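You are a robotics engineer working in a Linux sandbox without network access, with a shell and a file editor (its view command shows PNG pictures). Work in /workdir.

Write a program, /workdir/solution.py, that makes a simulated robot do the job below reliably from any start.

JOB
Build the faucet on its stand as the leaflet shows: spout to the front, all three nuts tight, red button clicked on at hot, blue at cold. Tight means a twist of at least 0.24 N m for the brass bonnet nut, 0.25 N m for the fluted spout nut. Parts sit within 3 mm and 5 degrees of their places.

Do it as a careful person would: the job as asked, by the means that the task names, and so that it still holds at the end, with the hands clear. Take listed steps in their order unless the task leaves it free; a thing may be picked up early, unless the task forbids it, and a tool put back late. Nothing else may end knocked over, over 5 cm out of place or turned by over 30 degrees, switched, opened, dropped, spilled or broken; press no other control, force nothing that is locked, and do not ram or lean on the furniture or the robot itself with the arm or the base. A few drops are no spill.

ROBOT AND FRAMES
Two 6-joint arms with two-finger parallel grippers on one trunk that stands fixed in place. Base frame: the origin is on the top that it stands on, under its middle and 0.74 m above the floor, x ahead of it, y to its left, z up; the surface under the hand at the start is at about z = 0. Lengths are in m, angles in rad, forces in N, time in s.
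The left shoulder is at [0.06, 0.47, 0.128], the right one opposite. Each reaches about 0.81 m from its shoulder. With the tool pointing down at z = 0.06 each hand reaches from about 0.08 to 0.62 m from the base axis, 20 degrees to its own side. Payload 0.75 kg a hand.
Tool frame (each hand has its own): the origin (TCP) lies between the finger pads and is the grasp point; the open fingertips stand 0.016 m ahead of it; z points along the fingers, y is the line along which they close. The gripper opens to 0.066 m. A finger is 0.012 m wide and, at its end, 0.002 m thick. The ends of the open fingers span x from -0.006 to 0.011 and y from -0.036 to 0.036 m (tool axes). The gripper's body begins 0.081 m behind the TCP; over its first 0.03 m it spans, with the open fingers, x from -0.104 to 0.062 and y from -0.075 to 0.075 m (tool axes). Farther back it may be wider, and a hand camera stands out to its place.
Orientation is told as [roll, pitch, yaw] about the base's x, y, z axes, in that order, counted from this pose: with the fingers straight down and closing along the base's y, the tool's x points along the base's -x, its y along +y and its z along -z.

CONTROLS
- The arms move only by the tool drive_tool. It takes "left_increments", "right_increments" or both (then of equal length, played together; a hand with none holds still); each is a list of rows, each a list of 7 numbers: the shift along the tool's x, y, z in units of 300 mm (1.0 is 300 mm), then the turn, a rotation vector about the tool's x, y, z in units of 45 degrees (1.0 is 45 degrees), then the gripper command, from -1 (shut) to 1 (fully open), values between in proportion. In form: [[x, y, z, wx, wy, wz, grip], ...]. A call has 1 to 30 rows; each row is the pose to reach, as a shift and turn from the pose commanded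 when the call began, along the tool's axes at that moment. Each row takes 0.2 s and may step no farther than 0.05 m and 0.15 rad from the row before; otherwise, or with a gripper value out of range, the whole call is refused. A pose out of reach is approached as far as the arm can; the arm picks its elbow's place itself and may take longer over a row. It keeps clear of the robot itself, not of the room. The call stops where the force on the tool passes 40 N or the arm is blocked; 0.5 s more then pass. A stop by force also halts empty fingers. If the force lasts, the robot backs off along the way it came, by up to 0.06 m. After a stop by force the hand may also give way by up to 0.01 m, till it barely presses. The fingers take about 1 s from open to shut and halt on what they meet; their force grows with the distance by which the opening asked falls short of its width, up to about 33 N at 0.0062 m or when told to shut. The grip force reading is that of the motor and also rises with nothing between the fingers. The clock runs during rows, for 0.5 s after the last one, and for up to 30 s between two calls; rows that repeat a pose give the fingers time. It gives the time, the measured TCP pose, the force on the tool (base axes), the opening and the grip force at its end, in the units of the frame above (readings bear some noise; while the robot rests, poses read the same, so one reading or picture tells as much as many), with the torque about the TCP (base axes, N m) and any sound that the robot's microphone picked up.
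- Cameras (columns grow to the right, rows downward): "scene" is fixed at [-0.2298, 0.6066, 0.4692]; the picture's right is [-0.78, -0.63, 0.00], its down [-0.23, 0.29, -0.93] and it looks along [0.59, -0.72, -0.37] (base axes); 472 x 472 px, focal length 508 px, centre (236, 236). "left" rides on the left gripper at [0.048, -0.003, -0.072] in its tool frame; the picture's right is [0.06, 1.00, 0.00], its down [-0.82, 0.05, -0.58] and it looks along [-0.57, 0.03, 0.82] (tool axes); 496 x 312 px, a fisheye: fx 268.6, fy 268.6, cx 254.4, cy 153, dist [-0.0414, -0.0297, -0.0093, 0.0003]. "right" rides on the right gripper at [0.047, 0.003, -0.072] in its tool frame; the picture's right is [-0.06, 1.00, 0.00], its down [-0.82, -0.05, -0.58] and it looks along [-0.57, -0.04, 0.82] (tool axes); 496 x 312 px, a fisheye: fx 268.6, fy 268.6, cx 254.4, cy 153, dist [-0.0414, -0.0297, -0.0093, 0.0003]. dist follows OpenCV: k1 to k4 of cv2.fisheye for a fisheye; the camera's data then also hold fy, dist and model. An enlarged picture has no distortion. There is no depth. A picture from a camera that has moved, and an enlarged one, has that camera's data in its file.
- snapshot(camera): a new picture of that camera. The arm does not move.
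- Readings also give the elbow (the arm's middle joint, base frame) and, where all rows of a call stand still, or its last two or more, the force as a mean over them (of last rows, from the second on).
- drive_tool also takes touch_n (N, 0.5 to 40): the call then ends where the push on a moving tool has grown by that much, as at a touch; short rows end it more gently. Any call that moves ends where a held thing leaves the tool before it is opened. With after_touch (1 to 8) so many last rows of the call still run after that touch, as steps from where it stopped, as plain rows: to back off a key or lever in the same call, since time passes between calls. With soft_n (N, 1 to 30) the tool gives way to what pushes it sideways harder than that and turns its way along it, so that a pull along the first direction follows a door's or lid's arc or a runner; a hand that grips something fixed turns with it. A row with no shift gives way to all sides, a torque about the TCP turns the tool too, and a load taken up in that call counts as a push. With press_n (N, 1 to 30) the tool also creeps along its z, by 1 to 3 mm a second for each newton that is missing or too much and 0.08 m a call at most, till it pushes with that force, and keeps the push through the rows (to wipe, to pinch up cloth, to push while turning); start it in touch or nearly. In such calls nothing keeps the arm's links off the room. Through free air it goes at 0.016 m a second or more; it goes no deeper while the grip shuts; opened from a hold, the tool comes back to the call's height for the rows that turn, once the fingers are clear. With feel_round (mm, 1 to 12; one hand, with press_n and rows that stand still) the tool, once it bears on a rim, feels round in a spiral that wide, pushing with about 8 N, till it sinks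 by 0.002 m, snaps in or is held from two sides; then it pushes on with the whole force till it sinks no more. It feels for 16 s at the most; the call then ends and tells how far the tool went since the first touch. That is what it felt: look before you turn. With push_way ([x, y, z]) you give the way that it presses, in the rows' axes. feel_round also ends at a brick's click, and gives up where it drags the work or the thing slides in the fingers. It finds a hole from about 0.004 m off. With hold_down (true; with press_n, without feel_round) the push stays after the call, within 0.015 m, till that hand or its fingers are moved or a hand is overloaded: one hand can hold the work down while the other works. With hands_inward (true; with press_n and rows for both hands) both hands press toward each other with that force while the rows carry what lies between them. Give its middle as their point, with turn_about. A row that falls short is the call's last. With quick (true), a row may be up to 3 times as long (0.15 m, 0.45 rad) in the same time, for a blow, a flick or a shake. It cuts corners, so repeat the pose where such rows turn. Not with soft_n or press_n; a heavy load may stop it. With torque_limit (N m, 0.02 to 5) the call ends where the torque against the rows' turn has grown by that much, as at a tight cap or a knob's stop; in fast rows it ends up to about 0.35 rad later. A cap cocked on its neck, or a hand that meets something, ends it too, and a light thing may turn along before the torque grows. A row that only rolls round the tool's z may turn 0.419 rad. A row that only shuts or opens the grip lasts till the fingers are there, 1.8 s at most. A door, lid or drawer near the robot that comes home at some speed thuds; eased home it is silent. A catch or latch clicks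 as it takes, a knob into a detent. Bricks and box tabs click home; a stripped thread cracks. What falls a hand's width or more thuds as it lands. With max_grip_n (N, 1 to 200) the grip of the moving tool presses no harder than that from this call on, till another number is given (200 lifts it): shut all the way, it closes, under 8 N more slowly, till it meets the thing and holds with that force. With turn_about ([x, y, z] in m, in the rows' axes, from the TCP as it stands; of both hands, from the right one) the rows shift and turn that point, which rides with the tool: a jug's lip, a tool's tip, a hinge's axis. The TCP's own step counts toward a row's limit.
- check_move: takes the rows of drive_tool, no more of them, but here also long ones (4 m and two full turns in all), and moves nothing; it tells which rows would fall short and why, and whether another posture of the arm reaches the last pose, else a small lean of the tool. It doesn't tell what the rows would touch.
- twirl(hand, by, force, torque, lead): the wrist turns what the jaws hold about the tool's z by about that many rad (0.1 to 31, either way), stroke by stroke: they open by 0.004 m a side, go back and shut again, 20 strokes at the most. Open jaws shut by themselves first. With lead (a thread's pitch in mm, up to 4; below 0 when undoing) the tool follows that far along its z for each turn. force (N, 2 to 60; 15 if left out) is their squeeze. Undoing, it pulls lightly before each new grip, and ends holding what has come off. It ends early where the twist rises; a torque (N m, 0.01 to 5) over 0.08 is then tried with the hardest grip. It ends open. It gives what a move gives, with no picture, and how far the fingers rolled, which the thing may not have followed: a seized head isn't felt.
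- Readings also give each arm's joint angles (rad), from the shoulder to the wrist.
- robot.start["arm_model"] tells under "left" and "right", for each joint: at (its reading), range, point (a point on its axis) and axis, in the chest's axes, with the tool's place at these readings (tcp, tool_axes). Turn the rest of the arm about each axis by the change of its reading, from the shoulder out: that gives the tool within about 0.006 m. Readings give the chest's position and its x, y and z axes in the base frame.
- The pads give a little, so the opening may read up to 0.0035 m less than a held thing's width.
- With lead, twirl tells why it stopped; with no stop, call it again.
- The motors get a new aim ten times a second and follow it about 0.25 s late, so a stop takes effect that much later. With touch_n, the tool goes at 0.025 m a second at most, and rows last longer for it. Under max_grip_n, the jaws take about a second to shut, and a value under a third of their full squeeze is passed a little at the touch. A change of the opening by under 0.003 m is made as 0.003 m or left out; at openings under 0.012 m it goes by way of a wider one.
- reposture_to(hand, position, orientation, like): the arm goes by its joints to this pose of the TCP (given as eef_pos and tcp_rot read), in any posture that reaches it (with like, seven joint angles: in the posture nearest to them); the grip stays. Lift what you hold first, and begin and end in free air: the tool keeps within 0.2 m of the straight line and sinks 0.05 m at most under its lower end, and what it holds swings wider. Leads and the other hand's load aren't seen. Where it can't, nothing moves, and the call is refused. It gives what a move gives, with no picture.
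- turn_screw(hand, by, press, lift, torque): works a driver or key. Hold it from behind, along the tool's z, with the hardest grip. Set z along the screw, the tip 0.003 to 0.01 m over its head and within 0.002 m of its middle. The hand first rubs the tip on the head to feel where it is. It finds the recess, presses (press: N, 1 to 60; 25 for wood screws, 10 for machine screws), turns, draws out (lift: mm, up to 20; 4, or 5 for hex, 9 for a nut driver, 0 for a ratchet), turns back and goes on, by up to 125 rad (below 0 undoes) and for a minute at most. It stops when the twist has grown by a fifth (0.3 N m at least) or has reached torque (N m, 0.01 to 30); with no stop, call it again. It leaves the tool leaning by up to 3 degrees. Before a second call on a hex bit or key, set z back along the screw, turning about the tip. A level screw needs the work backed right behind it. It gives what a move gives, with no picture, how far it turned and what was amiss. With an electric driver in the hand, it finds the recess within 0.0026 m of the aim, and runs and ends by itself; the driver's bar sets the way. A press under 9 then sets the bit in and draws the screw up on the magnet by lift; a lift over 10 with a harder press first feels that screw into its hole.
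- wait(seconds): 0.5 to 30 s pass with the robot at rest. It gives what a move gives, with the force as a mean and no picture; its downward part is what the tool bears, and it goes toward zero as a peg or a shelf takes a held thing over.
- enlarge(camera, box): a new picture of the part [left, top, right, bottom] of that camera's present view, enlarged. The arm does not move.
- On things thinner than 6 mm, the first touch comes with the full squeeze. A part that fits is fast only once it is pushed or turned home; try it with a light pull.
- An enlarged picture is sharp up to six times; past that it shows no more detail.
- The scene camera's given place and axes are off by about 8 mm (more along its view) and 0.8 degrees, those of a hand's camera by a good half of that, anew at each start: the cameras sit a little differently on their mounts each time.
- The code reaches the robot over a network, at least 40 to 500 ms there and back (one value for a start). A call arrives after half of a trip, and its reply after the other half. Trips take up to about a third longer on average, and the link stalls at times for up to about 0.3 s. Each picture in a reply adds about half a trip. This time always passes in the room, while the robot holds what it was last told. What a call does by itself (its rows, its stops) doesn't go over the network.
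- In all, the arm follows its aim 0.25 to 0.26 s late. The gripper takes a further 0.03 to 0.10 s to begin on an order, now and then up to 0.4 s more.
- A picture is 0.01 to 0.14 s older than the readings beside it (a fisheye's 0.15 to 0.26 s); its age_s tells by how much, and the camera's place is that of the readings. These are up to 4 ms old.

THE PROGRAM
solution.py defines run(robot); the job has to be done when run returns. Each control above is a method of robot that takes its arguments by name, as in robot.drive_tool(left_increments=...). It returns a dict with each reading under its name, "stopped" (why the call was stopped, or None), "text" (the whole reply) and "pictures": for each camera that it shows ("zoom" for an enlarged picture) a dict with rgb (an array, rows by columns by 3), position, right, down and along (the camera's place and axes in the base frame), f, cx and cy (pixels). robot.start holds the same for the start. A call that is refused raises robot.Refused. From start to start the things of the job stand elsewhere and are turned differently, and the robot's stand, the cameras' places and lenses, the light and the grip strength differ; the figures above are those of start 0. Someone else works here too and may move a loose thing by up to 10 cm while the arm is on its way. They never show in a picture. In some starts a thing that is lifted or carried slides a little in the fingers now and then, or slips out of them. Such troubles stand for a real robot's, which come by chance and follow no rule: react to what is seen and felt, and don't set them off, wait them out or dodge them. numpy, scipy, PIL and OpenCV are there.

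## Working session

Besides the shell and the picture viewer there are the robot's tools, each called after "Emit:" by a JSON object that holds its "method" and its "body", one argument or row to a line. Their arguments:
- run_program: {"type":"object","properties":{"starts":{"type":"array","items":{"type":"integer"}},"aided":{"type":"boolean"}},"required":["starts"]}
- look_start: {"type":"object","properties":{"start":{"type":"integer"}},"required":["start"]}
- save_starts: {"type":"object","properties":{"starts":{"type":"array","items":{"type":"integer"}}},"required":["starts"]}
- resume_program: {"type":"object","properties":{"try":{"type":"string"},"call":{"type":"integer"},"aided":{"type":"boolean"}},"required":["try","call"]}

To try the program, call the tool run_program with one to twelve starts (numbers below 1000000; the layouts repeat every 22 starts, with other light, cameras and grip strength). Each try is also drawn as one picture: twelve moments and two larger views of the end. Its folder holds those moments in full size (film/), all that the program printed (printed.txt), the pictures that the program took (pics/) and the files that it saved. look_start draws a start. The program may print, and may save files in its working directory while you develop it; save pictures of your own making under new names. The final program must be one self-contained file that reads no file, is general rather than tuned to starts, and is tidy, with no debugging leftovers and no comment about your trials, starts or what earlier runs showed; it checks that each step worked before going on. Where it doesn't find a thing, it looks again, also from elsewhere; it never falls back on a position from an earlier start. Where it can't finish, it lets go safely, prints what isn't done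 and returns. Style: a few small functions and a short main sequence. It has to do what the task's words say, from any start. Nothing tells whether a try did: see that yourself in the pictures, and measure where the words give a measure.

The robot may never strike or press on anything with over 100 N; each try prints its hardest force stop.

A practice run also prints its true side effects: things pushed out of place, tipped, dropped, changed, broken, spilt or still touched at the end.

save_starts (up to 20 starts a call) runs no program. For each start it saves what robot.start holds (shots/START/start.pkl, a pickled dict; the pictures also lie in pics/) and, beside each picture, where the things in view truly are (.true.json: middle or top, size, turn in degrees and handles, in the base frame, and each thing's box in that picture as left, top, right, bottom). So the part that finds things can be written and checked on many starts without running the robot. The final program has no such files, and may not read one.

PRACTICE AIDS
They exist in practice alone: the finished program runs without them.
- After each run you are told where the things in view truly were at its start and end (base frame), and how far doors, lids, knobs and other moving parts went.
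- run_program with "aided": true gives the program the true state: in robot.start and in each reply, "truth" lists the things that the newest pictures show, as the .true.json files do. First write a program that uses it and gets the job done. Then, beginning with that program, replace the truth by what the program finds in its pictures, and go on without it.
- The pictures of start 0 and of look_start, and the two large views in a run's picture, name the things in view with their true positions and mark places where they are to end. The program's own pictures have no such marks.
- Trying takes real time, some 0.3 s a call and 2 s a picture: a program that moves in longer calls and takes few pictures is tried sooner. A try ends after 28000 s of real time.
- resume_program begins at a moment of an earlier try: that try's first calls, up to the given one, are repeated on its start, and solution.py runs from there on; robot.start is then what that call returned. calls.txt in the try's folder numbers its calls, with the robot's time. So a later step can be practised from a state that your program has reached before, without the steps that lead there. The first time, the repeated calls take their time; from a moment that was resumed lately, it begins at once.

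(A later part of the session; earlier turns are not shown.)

```bash
cd /workdir; for k in 1 2 4 5; do ./lg 051_start$k 200 | head -1; d=$(ls -d runs/051_start$k); sed 's/  */ /g; s/\[ /[/g' $d/dev.log | awk '/== STEP 8/{p=1} p' | grep -vE 'found|tips|locate|creep|stroke|level' | cut -c1-170 | head -42; done
```

```text
/workdir/runs/051_start12
== STEP 8 seal ring y=0 call 150 t=291 07:52:58 cpu 27 rss 430
 plan seal ring right 7.3 (150.0 -244.1 35.0 h90 l0) -> (-118.4 1.0 15.0 h30 l0)
 pre seal ring k019 (151.1 -245.9 20.0 y-0 t0.0) moved [1.1 0.1 0. -0. 0. -0. ] c 0.41 TRUE d[-0.1 0.9 -0. ] z20 y0 t0
 reach [0.9 1.7 0.2 0.2 0.1 -0.2] [0.8 1.6 4.7]
 shut [0.6 1.2 -0.7] w 37.8 f 30.9
 lifted w 17.4
 sink 4 8.4/4 5.4/3 2.4/4 1.1/10 1.2/18 [1.8 -0.8] [-0.2 3.5]
 laid (-118.0 -0.8 1.1 y-60 t0.5)
 plan seal ring right 0.0 (-117.5 1.0 18.3 h75 l0) -> (0.9 1.6 135.0 h60 l0)
 pre seal ring k020 (-118.0 -0.7 0.0 y-60 t0.0) moved [0. 0.1 0. 0. 0. -0. ] c 0.34 TRUE d[-0. -0.3 -0. ] z0 y-47 t0
 sink 4 3.5/4 2.3/13 2.3/21 [1.2 -1.2] [1.2 1.3]
 reach [0.1 -1. -0. -0.1 -0.1 0. ] [0.4 -1.2 -6.3]
 shut [0.3 -1.2 0.2] w 20.8 f 0.0
 lifted w 21.1
 held seal ring k021 (0.1 1.0 134.8 y-75 t0.3) moved [-0.4 -0.8 0. -0. 0. 0. ] c 0.28 TRUE d[-0.1 -0.9 0.2] z134 y-62 t1
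 over [0.5 1.1 14.7 0.2 0.2 0. ] headroom 20
 sink 4 11.5/5 8.4/4 6.9/5 2.3/9 2.2/12 [-0.8 -0.7] [0.3 -0.1]
 wiggle 1.2 [0. -0.7 0.4]
 sink 4 0.5/14 0.6/15 [0.2 -0.4] [0.2 -2.6]
 sink 4 71.0/2 69.0/5 67.0/6 .. 8.0/5 4.8/5 2.0/4 0.7/9 0.7/12 [-0.6 0.1] [0. -1.9]
 proud 0.7
== STEP 9 spout y=0 call 235 t=426 07:56:37 cpu 30 rss 430
 plan spout left 6.7 (150.0 225.1 43.6 h-90 l5) -> (-148.4 49.2 26.6 h-60 l3)
 pre spout k022 (149.6 170.5 13.0 y90 t3.9) moved [-0.4 -1.5 0. -0.8 -0.5 -0. ] c 0.54 TRUE d[0.7 1.4 2.2] z3 y-90 t3
 reach [-0.9 -0.4 -0.3 0.1 0.1 0.3] [1.9 -3.6 5.4]
 shut [-0.8 -0.2 -0.6] w 15.5 f 31.4
 lifted w 15.5
 sink 4 6.2/3 3.0/3 0.2/4 -0.5/9 -0.4/12 [0.7 0. ] [-0.3 7.3]
 laid (-119.2 -0.1 3.6 y120 t11.3)
 plan spout right 2.2 (-122.2 8.9 51.3 h30 l11) -> (0.0 1.9 108.5 h90 l0)
 pre spout k023 (-117.2 2.5 3.7 y119 t11.0) moved [2. 2.6 0. 0.7 -1. -1.2] c 0.49 TRUE d[-2.8 -0.7 1.3] z-29 y-59 t11
 reach [-0.4 -0.3 -1.5 -0.1 -0.2 0. ] [1.2 4.7 4.5]
 shut [-0.3 -0.5 -1.7] w 39.4 f 31.1
 lifted w 39.4
 held spout k024 (-0.1 0.6 136.3 y180 t0.2) moved [-0. -0.1 -0. -0. -0.1 -0.4] c 0.47 TRUE d[-1. -2.9 0.6] z136 y2 t0
 over [-0.2 0.4 70.9 0. 0.2 0.3] headroom 77
 sink 4 69.7/2 67.0/3 63.4/3 .. 9.6/3 3.6/3 1.4/3 -0.0/7 -0.1/11 [-0. 0.9] [1.2 -2.1]
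 set spout k025 (0.0 -0.0 61.6 y-179 t1.8) moved [0. -0. 1.6 0.2 -1.8 0.9] c 0.46 TRUE d[-1. 1.4 -2.1] z50 y0 t4
== STEP 10 seal ring y=0 call 303 t=546 07:59:39 cpu 33 rss 430
 plan seal ring right 5.5 (152.0 -314.1 35.0 h90 l0) -> (-135.0 91.9 15.0 h90 l0)
 pre seal ring k026 (151.2 -314.8 20.0 y-0 t0.0) moved [-0.8 1.2 0. 0. 0. -0. ] c 0.38 TRUE d[-1.3 -0.2 -0. ] z20 y0 t0
 reach [0.4 0.8 0.4 -0.1 -0.1 -0.4] [3.2 0.1 0.1]
/workdir/runs/051_start2
== STEP 8 seal ring y=0 call 146 t=305 07:54:05 cpu 26 rss 427
 plan seal ring right 7.3 (150.0 -244.1 35.0 h90 l0) -> (-118.4 1.0 15.0 h30 l0)
 pre seal ring k019 (150.9 -244.6 20.0 y0 t0.0) moved [0.9 1.4 -0. -0. -0. 0. ] c 0.43 TRUE d[0.1 -0.4 0. ] z20 y0 t0
 reach [0.8 -0.1 0.6 0.1 -0.3 -0.3] [2.8 0.8 4.9]
 shut [-0.6 -0. -2.2] w 37.8 f 30.3
 lifted w 22.5
 #158 drive_tool: stopped in row 8 (right hand): the held thing left the tool; the commanded pose is now the measured one
 TROUBLE the right hand was stopped: stopped in row 8 (right hand): the held thing left the tool; the commanded pose is now the measured one
 plan seal ring right 0.3 (119.9 -240.0 30.3 h-0 l0) -> (1.3 1.3 135.0 h45 l0)
 pre seal ring k034 (119.7 -241.8 12.0 y0 t0.0) moved [1.7 -1.8 -0. -0. 0. 0. ] c 0.17 TRUE d[-4.8 1.8 7. ] z10 y91 t158
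 TROUBLE the seal ring is not where it was
 plan seal ring right 0.3 (121.9 -238.0 30.3 h-0 l0) -> (1.3 1.3 135.0 h45 l0)
 pre seal ring k049 (119.2 -241.9 12.0 y0 t0.0) moved [-0.8 -3.9 -0. -0. -0. 0. ] c 0.16 TRUE d[-4.2 1.9 7. ] z10 y91 t158
 TROUBLE the seal ring is not where it was
 plan seal ring right 0.3 (121.9 -240.0 30.3 h-0 l0) -> (1.3 1.3 135.0 h45 l0)
 pre seal ring k064 (119.5 -242.1 12.0 y-0 t0.0) moved [-0.5 -2.1 0. 0. -0. -0. ] c 0.17 TRUE d[-4.6 2.1 7. ] z10 y91 t158
 TROUBLE the seal ring is not where it was
 plan seal ring right 0.3 (121.9 -240.0 30.3 h-0 l0) -> (1.3 1.3 135.0 h45 l0)
 pre seal ring k079 (119.4 -242.0 12.0 y-0 t0.0) moved [-0.6 -2. 0. -0. -0. -0. ] c 0.17 TRUE d[-4.4 2. 7. ] z10 y91 t158
 TROUBLE the seal ring is not where it was
 plan seal ring right 0.3 (121.9 -240.0 30.3 h-0 l0) -> (1.3 1.3 135.0 h45 l0)
 pre seal ring k094 (119.1 -241.9 12.0 y0 t0.0) moved [-0.9 -1.9 -0. -0. 0. 0. ] c 0.17 TRUE d[-4.2 1.9 7. ] z10 y91 t158
 TROUBLE the seal ring is not where it was
 plan seal ring right 0.3 (121.9 -240.0 30.3 h-0 l0) -> (1.3 1.3 135.0 h45 l0)
 pre seal ring k109 (119.2 -241.8 12.0 y-0 t0.0) moved [-0.8 -1.8 0. 0. -0. -0. ] c 0.17 TRUE d[-4.3 1.8 7. ] z10 y91 t158
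 TROUBLE the seal ring is not where it was
/workdir/runs/051_start4
== STEP 8 seal ring y=0 call 148 t=289 07:52:24 cpu 24 rss 411
 plan seal ring right 7.3 (150.0 -244.1 35.0 h90 l0) -> (-118.4 1.0 15.0 h30 l0)
 pre seal ring k019 (151.4 -245.4 20.0 y-0 t0.0) moved [1.4 0.6 0. -0. -0. -0. ] c 0.37 TRUE d[-0.4 0.4 -0. ] z20 y0 t0
 reach [-0.9 1.3 -0.6 0.1 0.3 0.1] [0.7 -0.3 4. ]
 shut [-1.2 1.3 -1.5] w 37.7 f 33.3
 lifted w 22.2
 sink 4 11.1/4 8.4/4 5.4/4 5.0/13 4.9/19 [0.2 -0.3] [-2.1 -2.5]
 laid (-119.6 -0.3 4.8 y-60 t0.6)
 plan seal ring right 0.0 (-118.7 1.3 18.3 h60 l0) -> (1.3 1.3 135.0 h45 l0)
 pre seal ring k020 (-118.6 -2.2 0.0 y-60 t0.0) moved [1. -1.8 0. 0. -0. -0. ] c 0.29 TRUE d[-0.4 0.2 -0. ] z0 y-74 t0
 sink 4 2.8/4 2.6/13 2.5/17 [-0. -0.6] [0.7 1.5]
 reach [0.6 -0.9 0. -0.2 -0.1 -0.1] [4.1 4.8 -6.3]
 shut [0.7 -0.2 2. ] w 20.7 f 0.1
 lifted w 20.7
 held seal ring k021 (0.5 2.6 137.8 y-75 t0.6) moved [0.6 1.3 0. 0. -0. -0. ] c 0.25 TRUE d[-1.5 -1.5 1.2] z139 y-89 t0
 over [0.1 0.4 15.5 0.1 -0.2 0.3] headroom 20
 sink 4 13.7/4 11.0/4 10.0/-3 8.1/5 6.4/5 4.4/1 1.7/3 0.6/14 [-0.3 -0.1] [7.5 9.4]
 sink 4 69.9/4 65.7/5 63.8/2 63.7/12 63.7/16 [-0.2 0.3] [8.4 9.4]
 proud 63.7
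 sink 4 69.1/4 65.8/4 60.7/4 .. 6.9/4 4.1/5 0.9/5 0.6/15 0.5/16 [-0.2 0.8] [1.8 2.5]
 proud 0.5
== STEP 9 spout y=0 call 246 t=442 07:56:38 cpu 28 rss 411
 plan spout left 11.5 (150.0 228.5 44.0 h-90 l11) -> (-150.1 52.2 26.5 h-60 l19)
 pre spout k022 (149.6 169.9 13.0 y90 t3.7) moved [-0.4 -2.1 0. -0.6 -0.2 0.3] c 0.47 TRUE d[1. 2. 1.9] z3 y-90 t3
 reach [-0.1 -0.6 -3.8 0.3 0.4 0.1] [4.2 -2. 4.4]
 shut [-2. -0.3 -8.8] w 12.9 f 33.0
 lifted w 12.9
 sink 4 4.9/2 1.1/3 0.4/10 0.4/13 [-0.3 1.4] [-2.3 2.4]
 laid (-120.2 1.4 4.2 y120 t11.1)
 plan spout right 2.6 (-123.2 10.4 51.3 h30 l11) -> (0.0 1.9 108.5 h90 l0)
 pre spout k023 (-117.6 4.3 3.7 y122 t11.0) moved [2.6 2.9 0. 0.3 -0.6 2.2] c 0.49 TRUE d[-0.5 1.8 1.4] z-29 y-58 t11
 reach [-0.8 0.3 -0.2 -0.1 -0. -0.2] [6.4 13.9 -2. ]
 shut [-0.6 -0.5 -0.1] w 39.6 f 33.1
 lifted w 39.6
 held spout k024 (-0.8 1.7 133.9 y-179 t1.1) moved [-0.3 0.4 0. 0.5 0.5 0.5] c 0.41 TRUE d[-1.8 1.4 0.8] z134 y0 t1
 over [0.5 0.4 71.2 0. 0.1 0.1] headroom 77
 sink 4 66.8/3 63.1/-5 60.7/3 .. 3.3/2 1.7/2 0.0/3 -0.1/12 -0.2/16 [-0. 0.8] [3.4 4.9]
 set spout k025 (0.0 -0.0 61.6 y180 t1.7) moved [0. -0. 1.6 0.4 -1.7 -0.2] c 0.46 TRUE d[-1. 1.2 -2.3] z50 y-1 t4
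== STEP 10 seal ring y=0 call 313 t=564 07:59:27 cpu 32 rss 411
 plan seal ring right 5.6 (150.5 -317.8 35.0 h-75 l0) -> (-134.5 106.8 15.0 h75 l0)
 pre seal ring k026 (151.4 -315.6 20.0 y-0 t0.0) moved [1.4 0.4 0. -0. -0. -0. ] c 0.41 TRUE d[-1.4 0.6 -0. ] z20 y0 t0
 reach [-1. 1.6 -0.1 0.3 -0.1 0.1] [3.1 0.9 3.7]
/workdir/runs/051_start5
== STEP 8 seal ring y=0 call 147 t=296 07:53:51 cpu 23 rss 419
 plan seal ring right 7.2 (150.0 -244.1 35.0 h90 l0) -> (-118.4 1.0 15.0 h30 l0)
 pre seal ring k019 (151.4 -246.4 20.0 y0 t0.0) moved [1.4 -0.4 -0. -0. -0. 0. ] c 0.41 TRUE d[-0.5 1.4 0. ] z20 y0 t0
 reach [1. 0.7 -0.3 0.1 -0.2 0. ] [2.4 -0.6 4.1]
 shut [0.5 0.7 -1.7] w 37.8 f 31.4
 #157 drive_tool: stopped in row 14 (right hand): the held thing left the tool; the commanded pose is now the measured one
 TROUBLE the right hand was stopped: stopped in row 14 (right hand): the held thing left the tool; the commanded pose is now the measured one
 sink 4 9.0/3 5.7/4 3.2/8 3.1/21 2.9/33 [1.5 -2.2] [-5.3 -3.8]
 laid (-118.6 -242.2 2.9 y-0 t0.4)
 plan seal ring right 0.2 (-116.4 -241.0 18.3 h30 l0) -> (1.3 1.3 135.0 h45 l0)
 pre seal ring k034 (-118.2 -243.4 0.0 y-0 t0.0) moved [-0.2 -1.4 0. -0. -0. -0. ] c 0.26 TRUE d[0.2 0.4 -0. ] z0 y-12 t0
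 sink 4 4.6/5 2.5/12 2.5/20 2.5/25 [0.8 -0.3] [-5.7 -3.6]
 reach [-0.8 -0.4 -0.4 -0.1 0.3 -0.1] [3.8 3.6 -6.2]
 shut [-1.1 -0.8 -0.1] w 20.6 f 0.1
 lifted w 20.6
 held seal ring k035 (0.7 -1.2 136.0 y15 t0.6) moved [-0.9 -1. -0. -0. 0. -0. ] c 0.27 TRUE d[-0.7 0.2 -0. ] z136 y5 t1
 over [0.2 -0.7 13.8 -0.4 0.3 0.1] headroom 20
 sink 4 8.1/-0 1.8/4 0.5/12 0.5/16 [0.4 -0.1] [9.2 9.8]
 sink 4 71.6/4 69.1/4 66.7/4 .. 7.6/4 3.2/4 0.2/11 0.1/15 0.2/15 [0.5 -1.5] [-4.1 -3.7]
 proud 0.2
== STEP 9 spout y=0 call 260 t=518 07:58:51 cpu 41 rss 419
 plan spout left 11.9 (150.0 229.3 44.2 h-90 l15) -> (-150.6 52.9 26.6 h-60 l23)
 pre spout k036 (149.4 169.6 13.0 y90 t4.3) moved [-0.6 -2.4 0. -1.3 0.1 0.3] c 0.52 TRUE d[0.9 2. 2.8] z3 y-90 t3
 reach [-0. -0.5 0.1 0.1 0.1 0.2] [3.9 -1.2 4.6]
 shut [-0.2 -0.5 -1.3] w 15.4 f 32.1
 lifted w 15.4
 sink 4 2.7/2 -1.0/7 -1.0/10 -1.3/13 [1.4 -0.3] [0. -3.7]
 laid (-118.6 -0.5 2.8 y120 t11.4)
 plan spout right 3.1 (-122.3 8.1 51.7 h31 l12) -> (0.0 1.1 109.0 h90 l4)
 pre spout k037 (-117.2 2.4 3.7 y121 t10.9) moved [1.4 2.9 0. 0.4 -0.6 1.3] c 0.52 TRUE d[0.1 1.1 1.3] z-29 y-59 t11
 reach [1. -0.4 0.1 -0.2 -0.3 0.1] [1.2 0.7 4.8]
 shut [0.8 -0.3 -0.4] w 39.4 f 32.3
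 lifted w 39.4
 held spout k038 (0.1 1.4 133.1 y178 t0.1) moved [-0. -0. 0. 0.3 -0.2 -1.9] c 0.45 TRUE d[-1.2 -1.7 0.8] z133 y0 t0
 over [0.6 0.4 71.6 -0.1 -0.1 0.2] headroom 77
 sink 4 67.1/2 61.0/2 52.9/2 .. 31.3/1 29.3/-1 28.4/2 22.6/1 21.2/2 [-1.1 0.5] [-0.5 -0.1]
 wiggle 1.2 [-0.8 -0.6 10.6]
 sink 4 2.0/1 -0.2/12 -0.2/9 -0.3/16 [-0.4 0.2] [7.8 8.9]
 set spout k039 (0.0 -0.0 61.3 y-179 t1.6) moved [0. -0. 1.3 0.2 -1.6 1.1] c 0.49 TRUE d[-1. 0.8 -2.1] z50 y1 t4
 reach [0.3 -0. 0. 0.1 0.1 -0.1] [1.6 0.4 4.3]
 shut [0.6 0.5 -1.3] w 15.1 f 32.5
 swing [0. -0.2 0.2 -0.1 -0. 0.5] [-4.5 -8.7 -0.8]
```

```bash
cd /workdir; for k in 1 2 3 4 5 6 7 8 9 10 11 12; do echo "#### $k"; d=runs/051_start$k; sed 's/  */ /g; s/\[ /[/g' $d/dev.log | awk '/== STEP/{p=($3==8||$3==10)} p' | grep -E 'STEP|shut|lifted|#[0-9]|TROUBLE the seal|laid|proud' | grep -v 'not where' | sed 's/drive_tool: stopped in//; s/the commanded pose.*//; s/== STEP/S/; s/seal ring y=0//; s/cpu.*//' | cut -c1-80 | head -26 | tr '\n' '|'; echo; done
```

```text
#### 1
S 8  call 150 t=291 07:52:58 | shut [0.6 1.2 -0.7] w 37.8 f 30.9| lifted w 17.4| laid (-118.0 -0.8 1.1 y-60 t0.5)| shut [0.3 -1.2 0.2] w 20.8 f 0.0| lifted w 21.1| proud 0.7|S 10  call 303 t=546 07:59:39 | shut [0.3 0.8 0.4] w 37.8 f 31.4| #314  row 17 (right hand): the held thing left the tool; |
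#### 2
S 8  call 146 t=305 07:54:05 | shut [-0.6 -0. -2.2] w 37.8 f 30.3| lifted w 22.5| #158  row 8 (right hand): the held thing left the tool; |
#### 3
S 8  call 153 t=286 07:56:21 | shut [-1.8 -0.6 -1.5] w 38.0 f 24.8| lifted w 22.4| laid (-118.9 -1.1 2.8 y-60 t0.5)| shut [0.6 0.1 0.6] w 20.8 f 0.0| lifted w 20.8| proud 0.6|S 10  call 348 t=592 08:03:24 | shut [-0.7 -0.1 0.2] w 38.0 f 24.7| lifted w 17.8| laid (-134.9 90.1 1.3 y-0 t0.5)| shut [-0.6 2.4 2.3] w 20.8 f 0.0| lifted w 20.8| proud 1.3|
#### 4
S 8  call 148 t=289 07:52:24 | shut [-1.2 1.3 -1.5] w 37.7 f 33.3| lifted w 22.2| laid (-119.6 -0.3 4.8 y-60 t0.6)| shut [0.7 -0.2 2. ] w 20.7 f 0.1| lifted w 20.7| proud 63.7| proud 0.5|S 10  call 313 t=564 07:59:27 | shut [-1.2 1.1 -0.5] w 36.6 f 32.6| #324  row 17 (right hand): the held thing left the tool; | TROUBLE the seal ring cannot be reached| TROUBLE the seal ring cannot be reached| TROUBLE the seal ring cannot be reached| TROUBLE the seal ring cannot be reached| TROUBLE the seal ring cannot be reached| TROUBLE the seal ring cannot be reached|
#### 5
S 8  call 147 t=296 07:53:51 | shut [0.5 0.7 -1.7] w 37.8 f 31.4| #157  row 14 (right hand): the held thing left the tool; | laid (-118.6 -242.2 2.9 y-0 t0.4)| shut [-1.1 -0.8 -0.1] w 20.6 f 0.1| lifted w 20.6| proud 0.2|S 10  call 338 t=666 08:02:19 | shut [-0.5 -1.4 -1.7] w 36.7 f 31.9| lifted w 16.9| laid (-135.1 104.0 3.0 y150 t0.7)| shut [-1.2 1.1 0.9] w 20.7 f 0.0| lifted w 20.7| proud 33.2| proud 0.9|
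#### 6
S 8  call 152 t=317 07:52:58 | shut [-0.7 0.5 -1. ] w 37.8 f 26.9| lifted w 17.4| laid (-118.0 -0.6 3.7 y-60 t0.6)| shut [0.6 -0.5 0.2] w 21.0 f 0.0| lifted w 21.0| proud 0.5|S 10  call 344 t=716 08:01:49 | shut [-1. 2.5 -1.6] w 37.8 f 27.3| lifted w 17.1| #355  row 8 (right hand): the held thing left the tool; | shut [1.2 -0.2 0.6] w 23.2 f 27.4| #585  row 17 (right hand): the held thing left the tool; |
#### 7
S 8  call 154 t=281 07:52:07 | shut [0.1 -2. 0.2] w 38.0 f 31.1| lifted w 17.2| laid (-119.2 -0.1 2.4 y-60 t0.4)| shut [0.3 -0.4 0.4] w 21.2 f 0.1| lifted w 26.3| TROUBLE the seal ring is not in the fingers| proud 71.6| proud -3.3| shut [-1.3 2.1 0.7] w 21.1 f 0.0| lifted w 21.1| proud 0.8|S 10  call 402 t=710 08:01:15 | shut [0.3 0.4 -0.2] w 36.8 f 30.7| lifted w 17.2| laid (-133.1 105.0 1.9 y150 t0.5)| shut [2.4 0.4 0. ] w 20.5 f 0.1| lifted w 20.7| proud 0.9|
#### 8
S 8  call 156 t=301 07:54:17 | shut [0.3 0.4 -0.2] w 37.8 f 33.1| lifted w 17.5| laid (-118.3 0.4 2.7 y-60 t0.2)| shut [1.3 1.4 3.5] w 25.5 f 0.1| TROUBLE the seal ring is not in the fingers| shut [-0.2 -0.7 0.2] w 21.3 f 0.0| lifted w 21.3| proud 0.2|S 10  call 375 t=705 08:03:22 | shut [-0.7 0.6 -0.8] w 37.8 f 32.8| lifted w 17.5| laid (121.9 15.3 13.7 y0 t0.4)| shut [1.5 1.3 0.2] w 21.0 f 0.0| lifted w 21.3| proud 0.7|
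#### 9
S 8  call 150 t=268 07:54:02 | shut [-0.2 -0.2 -0.6] w 37.8 f 32.4| lifted w 17.1| laid (-118.6 0.8 0.5 y-60 t0.4)| shut [0.7 0.6 3.2] w 25.5 f 0.0| TROUBLE the seal ring is not in the fingers| shut [2.1 0.1 2.3] w 21.0 f 0.1| lifted w 21.0| proud 62.4| proud 62.0| TROUBLE the seal ring does not go home| proud 61.0| proud 60.7| TROUBLE the seal ring does not go home| proud 60.8| proud 72.6| TROUBLE the seal ring does not go home| proud 65.1| proud 61.2| TROUBLE the seal ring does not go home| proud 61.2| proud 66.1| TROUBLE the seal ring does not go home| proud 64.3| proud 60.8| TROUBLE the seal ring does not go home|
#### 10
S 8  call 155 t=295 07:53:04 | shut [-0.5 0.5 -0.5] w 38.0 f 27.2| lifted w 17.6| laid (-117.9 -0.7 3.8 y-60 t0.7)| shut [0.9 0.4 0.2] w 20.9 f 0.1| lifted w 20.9| proud 0.7|S 10  call 329 t=573 08:00:19 | shut [0.7 -0.1 -1.3] w 38.0 f 26.7| lifted w 17.5| laid (-133.6 88.9 3.0 y0 t0.4)| shut [2.2 -0.9 0.1] w 20.7 f 0.0| lifted w 20.7| proud 0.5|
#### 11
S 8  call 152 t=286 07:54:58 | shut [-0.9 0.8 -1.3] w 37.8 f 31.9| lifted w 17.2| laid (-119.1 -0.7 4.3 y-60 t0.5)| shut [0.6 -0. 2.5] w 20.8 f 0.0| lifted w 20.8| proud 0.9|S 10  call 316 t=558 08:01:10 | shut [-1. 0.5 -2.5] w 36.7 f 32.6| #326  row 16 (right hand): the held thing left the tool; | TROUBLE the seal ring cannot be reached| TROUBLE the seal ring cannot be reached| TROUBLE the seal ring cannot be reached| TROUBLE the seal ring cannot be reached| TROUBLE the seal ring cannot be reached| TROUBLE the seal ring cannot be reached|
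#### 12
S 8  call 159 t=287 07:54:46 | shut [-1.6 0.7 -1.6] w 37.0 f 32.8| lifted w 0.7| TROUBLE the seal ring is not in the fingers| shut [-1.4 2.7 -0.9] w 36.6 f 33.0| #291  row 16 (right hand): the held thing left the tool; |
```

```bash
cd /workdir; grep -l max_grip *.py runs/*/solution.py src_bak1/* 2>/dev/null | head -30; ls runs | sed 's/_start.*//' | uniq -c | tr '\n' ' '; ls runs/051_start1
```

```text
runs/008_start19/solution.py
runs/008_start9/solution.py
runs/009_start0/solution.py
runs/010_start0/solution.py
runs/010_start2/solution.py
runs/011_start0/solution.py
runs/011_start2/solution.py
runs/012_start0/solution.py
runs/013_start0/solution.py
runs/014_start0/solution.py
runs/015_start0/solution.py
runs/016_start0/solution.py
runs/017_start0/solution.py
runs/018_start0/solution.py
runs/019_start0/solution.py
runs/020_start0/solution.py
runs/021_start0/solution.py
runs/022_start0/solution.py
runs/023_start0/solution.py
runs/024_start1/solution.py
runs/024_start2/solution.py
runs/024_start4/solution.py
runs/025_start0/solution.py
runs/026_start0/solution.py
runs/027_start0/solution.py
runs/028_start0/solution.py
runs/029_start0/solution.py
runs/030_start0/solution.py
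runs/031_start0/solution.py
runs/032_start0/solution.py
      1 003       2 004       3 005       2 006       1 007       2 008       1 009       2 010       2 011       1 012       1 013       1 014       1 015       1 016       1 017       1 018       1 019       1 020       1 021       1 022       1 023       3 024       1 025       1 026       1 027       1 028       1 029       1 030       1 031       1 032       1 033       1 034       2 035       1 036       1 037       1 038       1 039       1 040       1 041       1 042       1 043       4 044       1 045       2 046       1 047       2 048       1 049       1 050      12 051 calls.txt
cp00.pkl
cp07.pkl
cp08.pkl
cp09.pkl
cp10.pkl
dev.log
film
film.png
k001_wide.pkl
k001_wide.png
k002_wide.pkl
k002_wide.png
k003_wide.pkl
k003_wide.png
k004_wide.pkl
k004_wide.png
k005_wide.pkl
k005_wide.png
k006_wide.pkl
k006_wide.png
k007_wide.pkl
k007_wide.png
k008_wide.pkl
k008_wide.png
k009_wide.pkl
k009_wide.png
k010_wide.pkl
k010_wide.png
k011_wide.pkl
k011_wide.png
k012_wide.pkl
k012_wide.png
k013_wide.pkl
k013_wide.png
k014_wide.pkl
k014_wide.png
k015_predeckplate.pkl
k015_predeckplate.png
k016_helddeckplate.pkl
k016_helddeckplate.png
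k017_prediverter.pkl
k017_prediverter.png
k018_helddiverter.pkl
k018_helddiverter.png
k019_presealring.pkl
k019_presealring.png
k020_presealring.pkl
k020_presealring.png
k021_heldsealring.pkl
k021_heldsealring.png
k022_prespout.pkl
k022_prespout.png
k023_prespout.pkl
k023_prespout.png
k024_heldspout.pkl
k024_heldspout.png
k025_setspout.pkl
k025_setspout.png
k026_presealring.pkl
k026_presealring.png
k027_wide.pkl
k027_wide.png
k028_wide.pkl
k028_wide.png
k029_wide.pkl
k029_wide.png
k030_wide.pkl
k030_wide.png
k031_wide.pkl
k031_wide.png
k032_wide.pkl
k032_wide.png
k033_wide.pkl
k033_wide.png
k034_wide.pkl
k034_wide.png
k035_wide.pkl
k035_wide.png
k036_wide.pkl
k036_wide.png
k037_wide.pkl
k037_wide.png
k038_wide.pkl
k038_wide.png
k039_wide.pkl
k039_wide.png
k040_wide.pkl
k040_wide.png
k041_wide.pkl
k041_wide.png
k042_wide.pkl
k042_wide.png
k043_wide.pkl
k043_wide.png
k044_wide.pkl
k044_wide.png
k045_wide.pkl
k045_wide.png
k046_wide.pkl
k046_wide.png
k047_wide.pkl
k047_wide.png
k048_wide.pkl
k048_wide.png
k049_wide.pkl
k049_wide.png
k050_wide.pkl
k050_wide.png
k051_wide.pkl
k051_wide.png
k052_wide.pkl
k052_wide.png
k053_wide.pkl
k053_wide.png
k054_wide.pkl
k054_wide.png
k055_wide.pkl
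k055_wide.png
k056_wide.pkl
k056_wide.png
k057_wide.pkl
k057_wide.png
k058_wide.pkl
k058_wide.png
k059_wide.pkl
k059_wide.png
k060_wide.pkl
k060_wide.png
k061_wide.pkl
k061_wide.png
k062_wide.pkl
k062_wide.png
k063_wide.pkl
k063_wide.png
k064_wide.pkl
k064_wide.png
k065_wide.pkl
k065_wide.png
k066_wide.pkl
k066_wide.png
k067_wide.pkl
k067_wide.png
k068_wide.pkl
k068_wide.png
k069_wide.pkl
k069_wide.png
k070_wide.pkl
k070_wide.png
k071_wide.pkl
k071_wide.png
k072_wide.pkl
k072_wide.png
k073_wide.pkl
k073_wide.png
k074_wide.pkl
k074_wide.png
k075_wide.pkl
k075_wide.png
k076_wide.pkl
k076_wide.png
k077_wide.pkl
k077_wide.png
k078_wide.pkl
k078_wide.png
k079_wide.pkl
k079_wide.png
k080_wide.pkl
k080_wide.png
k081_wide.pkl
k081_wide.png
k082_wide.pkl
k082_wide.png
k083_wide.pkl
k083_wide.png
k084_wide.pkl
k084_wide.png
k085_wide.pkl
k085_wide.png
k086_wide.pkl
k086_wide.png
k087_wide.pkl
k087_wide.png
k088_wide.pkl
k088_wide.png
k089_wide.pkl
k089_wide.png
k090_wide.pkl
k090_wide.png
k091_wide.pkl
k091_wide.png
k092_wide.pkl
k092_wide.png
k093_wide.pkl
k093_wide.png
k094_wide.pkl
k094_wide.png
k095_wide.pkl
k095_wide.png
k096_wide.pkl
k096_wide.png
k097_wide.pkl
k097_wide.png
k098_wide.pkl
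k098_wide.png
k099_wide.pkl
k099_wide.png
k100_wide.pkl
k100_wide.png
k101_wide.pkl
k101_wide.png
k102_wide.pkl
k102_wide.png
k103_wide.pkl
k103_wide.png
k104_wide.pkl
k104_wide.png
k105_wide.pkl
k105_wide.png
k106_wide.pkl
k106_wide.png
k107_wide.pkl
k107_wide.png
k108_wide.pkl
k108_wide.png
k109_wide.pkl
k109_wide.png
k110_wide.pkl
k110_wide.png
k111_wide.pkl
k111_wide.png
k112_wide.pkl
k112_wide.png
k113_wide.pkl
k113_wide.png
k114_wide.pkl
k114_wide.png
k115_wide.pkl
k115_wide.png
k116_wide.pkl
k116_wide.png
k117_wide.pkl
k117_wide.png
k118_wide.pkl
k118_wide.png
k119_wide.pkl
k119_wide.png
k120_wide.pkl
k120_wide.png
k121_wide.pkl
k121_wide.png
k122_wide.pkl
k122_wide.png
k123_wide.pkl
k123_wide.png
k124_wide.pkl
k124_wide.png
k125_wide.pkl
k125_wide.png
k126_wide.pkl
k126_wide.png
k127_wide.pkl
k127_wide.png
k128_wide.pkl
k128_wide.png
k129_wide.pkl
k129_wide.png
k130_wide.pkl
k130_wide.png
k131_wide.pkl
k131_wide.png
k132_wide.pkl
k132_wide.png
k133_wide.pkl
k133_wide.png
k134_wide.pkl
k134_wide.png
k135_wide.pkl
k135_wide.png
k136_wide.pkl
k136_wide.png
k137_wide.pkl
k137_wide.png
k138_wide.pkl
k138_wide.png
k139_wide.pkl
k139_wide.png
k140_wide.pkl
k140_wide.png
k141_wide.pkl
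k141_wide.png
k142_wide.pkl
k142_wide.png
k143_wide.pkl
k143_wide.png
k144_wide.pkl
k144_wide.png
k145_wide.pkl
k145_wide.png
k146_wide.pkl
k146_wide.png
k147_wide.pkl
k147_wide.png
k148_wide.pkl
k148_wide.png
k149_wide.pkl
k149_wide.png
k150_wide.pkl
k150_wide.png
k151_wide.pkl
k151_wide.png
k152_wide.pkl
k152_wide.png
k153_wide.pkl
k153_wide.png
k154_wide.pkl
k154_wide.png
k155_wide.pkl
k155_wide.png
k156_wide.pkl
k156_wide.png
k157_wide.pkl
k157_wide.png
k158_wide.pkl
k158_wide.png
k159_wide.pkl
k159_wide.png
k160_wide.pkl
k160_wide.png
k161_wide.pkl
k161_wide.png
k162_wide.pkl
k162_wide.png
k163_wide.pkl
k163_wide.png
k164_wide.pkl
k164_wide.png
k165_wide.pkl
k165_wide.png
k166_wide.pkl
k166_wide.png
k167_wide.pkl
k167_wide.png
k168_wide.pkl
k168_wide.png
k169_wide.pkl
k169_wide.png
k170_wide.pkl
k170_wide.png
k171_wide.pkl
k171_wide.png
k172_wide.pkl
k172_wide.png
k173_wide.pkl
k173_wide.png
k174_wide.pkl
k174_wide.png
k175_wide.pkl
k175_wide.png
k176_wide.pkl
k176_wide.png
k177_wide.pkl
k177_wide.png
k178_wide.pkl
k178_wide.png
k179_wide.pkl
k179_wide.png
k180_wide.pkl
k180_wide.png
k181_wide.pkl
k181_wide.png
k182_wide.pkl
k182_wide.png
k183_wide.pkl
k183_wide.png
k184_wide.pkl
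k184_wide.png
k185_wide.pkl
k185_wide.png
k186_wide.pkl
k186_wide.png
k187_wide.pkl
k187_wide.png
k188_wide.pkl
k188_wide.png
k189_wide.pkl
k189_wide.png
k190_wide.pkl
k190_wide.png
k191_wide.pkl
k191_wide.png
k192_wide.pkl
k192_wide.png
k193_wide.pkl
k193_wide.png
k194_wide.pkl
k194_wide.png
k195_wide.pkl
k195_wide.png
k196_wide.pkl
k196_wide.png
k197_wide.pkl
k197_wide.png
k198_wide.pkl
k198_wide.png
k199_wide.pkl
k199_wide.png
k200_wide.pkl
k200_wide.png
k201_wide.pkl
k201_wide.png
k202_wide.pkl
k202_wide.png
k203_wide.pkl
k203_wide.png
k204_wide.pkl
k204_wide.png
k205_wide.pkl
k205_wide.png
k206_wide.pkl
k206_wide.png
k207_wide.pkl
k207_wide.png
k208_wide.pkl
k208_wide.png
k209_wide.pkl
k209_wide.png
k210_wide.pkl
k210_wide.png
k211_wide.pkl
k211_wide.png
k212_wide.pkl
k212_wide.png
k213_wide.pkl
k213_wide.png
k214_wide.pkl
k214_wide.png
k215_wide.pkl
k215_wide.png
k216_wide.pkl
k216_wide.png
k217_wide.pkl
k217_wide.png
k218_wide.pkl
k218_wide.png
k219_wide.pkl
k219_wide.png
k220_wide.pkl
k220_wide.png
k221_wide.pkl
k221_wide.png
k222_wide.pkl
k222_wide.png
k223_wide.pkl
k223_wide.png
k224_wide.pkl
k224_wide.png
k225_wide.pkl
k225_wide.png
k226_wide.pkl
k226_wide.png
k227_wide.pkl
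k227_wide.png
k228_wide.pkl
k228_wide.png
k229_wide.pkl
k229_wide.png
k230_wide.pkl
k230_wide.png
k231_wide.pkl
k231_wide.png
k232_wide.pkl
k232_wide.png
k233_wide.pkl
k233_wide.png
k234_wide.pkl
k234_wide.png
k235_wide.pkl
k235_wide.png
k236_wide.pkl
k236_wide.png
k237_wide.pkl
k237_wide.png
k238_wide.pkl
k238_wide.png
k239_wide.pkl
k239_wide.png
k240_wide.pkl
k240_wide.png
k241_wide.pkl
k241_wide.png
k242_wide.pkl
k242_wide.png
k243_wide.pkl
k243_wide.png
k244_wide.pkl
k244_wide.png
k245_wide.pkl
k245_wide.png
k246_wide.pkl
k246_wide.png
k247_wide.pkl
k247_wide.png
k248_wide.pkl
k248_wide.png
k249_wide.pkl
k249_wide.png
k250_wide.pkl
k250_wide.png
k251_wide.pkl
k251_wide.png
k252_wide.pkl
k252_wide.png
k253_wide.pkl
k253_wide.png
k254_wide.pkl
k254_wide.png
k255_wide.pkl
k255_wide.png
k256_wide.pkl
k256_wide.png
k257_wide.pkl
k257_wide.png
k258_wide.pkl
k258_wide.png
k259_wide.pkl
k259_wide.png
k260_wide.pkl
k260_wide.png
k261_wide.pkl
k261_wide.png
k262_wide.pkl
k262_wide.png
k263_wide.pkl
k263_wide.png
k264_wide.pkl
k264_wide.png
k265_wide.pkl
k265_wide.png
k266_wide.pkl
k266_wide.png
k267_wide.pkl
k267_wide.png
k268_wide.pkl
k268_wide.png
k269_wide.pkl
k269_wide.png
k270_wide.pkl
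k270_wide.png
k271_wide.pkl
k271_wide.png
k272_wide.pkl
k272_wide.png
k273_wide.pkl
k273_wide.png
k274_wide.pkl
k274_wide.png
k275_wide.pkl
k275_wide.png
k276_wide.pkl
k276_wide.png
k277_wide.pkl
k277_wide.png
k278_wide.pkl
k278_wide.png
o015_predeckplate.jpg
o016_helddeckplate.jpg
o017_prediverter.jpg
o018_helddiverter.jpg
o019_presealring.jpg
o020_presealring.jpg
o021_heldsealring.jpg
o022_prespout.jpg
o023_prespout.jpg
o024_heldspout.jpg
o025_setspout.jpg
o026_presealring.jpg
pics
printed.txt
raw.pkl
solution.py
trace.log
```

```bash
cd /workdir; for r in 008_start9 009_start0 010_start0 011_start0 012_start0 024_start1 030_start0 032_start0; do echo "## $r"; grep -n 'max_grip' runs/$r/solution.py | cut -c1-170 | head -5; done; grep -il 'ring' runs/0[0-3]*/printed.txt runs/0[0-3]*/dev.log 2>/dev/null | tr '\n' ' '
```

```text
## 008_start9
428:        return self.send([self.order], max_grip_n=force)
## 009_start0
428:        return self.send([self.order], max_grip_n=force)
## 010_start0
531:        return self.send([self.order], max_grip_n=force)
## 011_start0
521:        return self.send([self.order], max_grip_n=force)
## 012_start0
545:        return self.send([self.order], max_grip_n=force)
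## 024_start1
546:        return self.send([self.order], max_grip_n=force)
## 030_start0
545:        return self.send([self.order], max_grip_n=force)
## 032_start0
545:        return self.send([self.order], max_grip_n=force)
runs/004_start1/printed.txt runs/004_start8/printed.txt runs/009_start0/dev.log runs/019_start0/dev.log runs/020_start0/dev.log runs/025_start0/dev.log runs/026_start0/dev.log runs/027_start0/dev.log runs/028_start0/dev.log runs/029_start0/dev.log runs/031_start0/dev.log runs/032_start0/dev.log runs/033_start0/dev.log runs/036_start0/dev.log runs/037_start0/dev.log runs/038_start0/dev.log 
```

```bash
cd /workdir; for r in 019 020 025 026 027 028 029 031 032 033 036 037 038; do echo "## $r"; grep -n -iE '\.grip\(|\.shut\(|force=|squeeze' runs/${r}_start0/solution.py | tail -3 | cut -c1-150; done 2>/dev/null | head -60; echo; sed 's/  */ /g' runs/019_start0/dev.log | grep -i -A6 ring | cut -c1-150 | head -30
```

```text
## 019
544:    def jaws(self, opening, force=200):
646:def pick(h, tag, shape, place, width, low, yaw, lean=0, force=200, radius=0.03, x=2 * MM, spare=14 * MM):
798:    g = pick(R, 'ring', RING, P(151, -245, 20), 39 * MM, 0 * MM, 0.5, x=2 * MM, force=20)
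## 020
544:    def jaws(self, opening, force=200):
646:def pick(h, tag, shape, place, width, low, yaw, lean=0, force=200, radius=0.03, x=2 * MM, spare=14 * MM):
## 025
548:    def jaws(self, opening, force=200):
694:def sink(h, grip, aim, most, step=3 * MM, force=0, until=0):
## 026
551:    def jaws(self, opening, force=200):
697:def sink(h, grip, aim, most, step=3 * MM, force=0, until=0):
## 027
543:    def jaws(self, opening, force=200):
689:def sink(h, grip, aim, most, step=3 * MM, force=0, until=0):
## 028
543:    def jaws(self, opening, force=200):
689:def sink(h, grip, aim, most, step=3 * MM, force=0, until=0):
## 029
543:    def jaws(self, opening, force=200):
689:def sink(h, grip, aim, most, step=3 * MM, force=0, until=0):
## 031
543:    def jaws(self, opening, force=200):
689:def sink(h, grip, aim, most, step=3 * MM, force=0, until=0):
## 032
543:    def jaws(self, opening, force=200):
689:def sink(h, grip, aim, most, step=3 * MM, force=0, until=0):
## 033
543:    def jaws(self, opening, force=200):
689:def sink(h, grip, aim, most, step=3 * MM, force=0, until=0):
## 036
542:    def jaws(self, opening, force=200):
688:def sink(h, grip, aim, most, step=3 * MM, force=0, until=0):
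## 037
542:    def jaws(self, opening, force=200):
688:def sink(h, grip, aim, most, step=3 * MM, force=0, until=0):
## 038
542:    def jaws(self, opening, force=200):
688:def sink(h, grip, aim, most, step=3 * MM, force=0, until=0):

ring at [ 150.83 -245.05 20.4 ] share 0.39 score 0.40
 grasp miss [-1.7 -0.88 -1.58 -0.31 0.41 0.07]
 shut: width 0.0382 grip 18.8 moved [-0.69 -0.2 -1.76 -0. 0.25 0.46]
 grip [ 3.29 -0.14 15.81]
 #340 drive_tool: stopped in row 6 (right hand): the held thing left the tool; the commanded pose is now the measured one
 held [ 3.64 -0.16 2.35 -0.06 0.61 0. ] share 0.06 score 0.02 width 0.0
 held [-1.45 0.78 2.35 0.05 -2.18 0. ] share 0.14 score 0.05 width 0.0
--
CHECKPOINT ring_over 349
 F 0 part [ -0.74 0.52 120.03] tilt [-0.17 -0.34] F [ 1. 3.6 16.1] w 0.0 
 F 4 part [ -0.74 0.52 120.03] tilt [-0.17 -0.34] F [-3. -4. 13.8] w 0.0 
 F 8 part [ -0.69 0.54 119.88] tilt [-0.34 -0.47] F [ 0.4 4.3 23.9] w 0.0 
 F 12 part [ -0.69 0.54 119.88] tilt [-0.34 -0.47] F [-1.5 0.3 25.6] w 0.0 
 F 16 part [ -0.63 0.56 119.79] tilt [-0.23 -0.5 ] F [ 0.1 3. 32. ] w 0.0 
ring set [ -3.45 -3.78 119.46] share 0.14 ('ring', array([ 150., -245., 22.]), 'z', [0.02, 0.024], 'yaw', -85.0, 'tilt', 0)
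CHECKPOINT ring 360
```

```bash
cd /workdir; grep -hnE 'RING' runs/0{19,20,25,26,27,28,29,31,32,33,36,37,38}_start0/solution.py | grep -E 'pick|force' | sed 's/^[0-9]*: *//' | sort | uniq -c | cut -c1-190; for r in 020 025 026 027 028 029; do echo "## $r"; sed 's/  */ /g' runs/${r}_start0/dev.log | grep -iE 'shut|width|force' | cut -c1-120 | head -8; done
```

```text
      1 g = pick(R, 'ring', RING, P(151, -245, 20), 39 * MM, -1 * MM, 0.5, x=2 * MM)
      1 g = pick(R, 'ring', RING, P(151, -245, 20), 39 * MM, 0 * MM, 0.5, x=2 * MM, force=20)
      1 g = pick(R, 'ring', RING, P(151, -315, 20), 39 * MM, -1 * MM, 0.5, shut=36 * MM)
      1 g = pick(h, 'ring', RING, P(149, -315, 20), 39 * MM, -1 * MM, 0.5, spare=10 * MM)
      2 v = h.close_up(placed(h.tool @ g, 0.002 * UP), 0.03); v.camera = h.seat; keep_fit(v, tag, RING, g); log(tag, h.width, h.reply['right_grasp_force'], (h.tool @ g)[:3, 3] * 1000)
## 020
 shut: width 0.0377 grip 33.1 moved [-0.1 0.29 -0.61 0.03 -0.05 -0. ]
 held [ 0.14 -0.23 2.7 -0.03 2.06 0. ] share 0.06 score 0.02 width 0.0173
 held [ 2.35 0.86 -0.64 0.06 4. -0. ] share 0.14 score 0.02 width 0.0173
## 025
 shut: width 0.0382 grip 12.3 moved [ 0.58 -1.03 -0.36 -0.13 -0.35 -0.01]
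 held [ 3.63 0.01 3.3 -0.09 1.35 0. ] share 0.07 score 0.05 width 0.0345
 shut: width 0.037 grip 33.2 moved [ 0.1 -0.11 -0.42 0.05 -0.12 -0.01]
 held [-4.67 -0.02 4.01 -0.37 -1.16 -0. ] share 0.52 score 0.22 width 0.037
## 026
 shut 0.0386 3.5
 shut 0.0384 4.4
 shut 0.0384 2.0
 shut 0.0386 4.7
 #553 drive_tool: stopped in row 8 (right hand): the force on the tool passed its limit at 41 N (the readings are from a
 shut 0.0368 0.1
 shut 0.0315 8.8
 shut 0.0409 1.9
## 027
 shut 0.0377 33.1
## 028
 shut 0.0377 33.1
## 029
```

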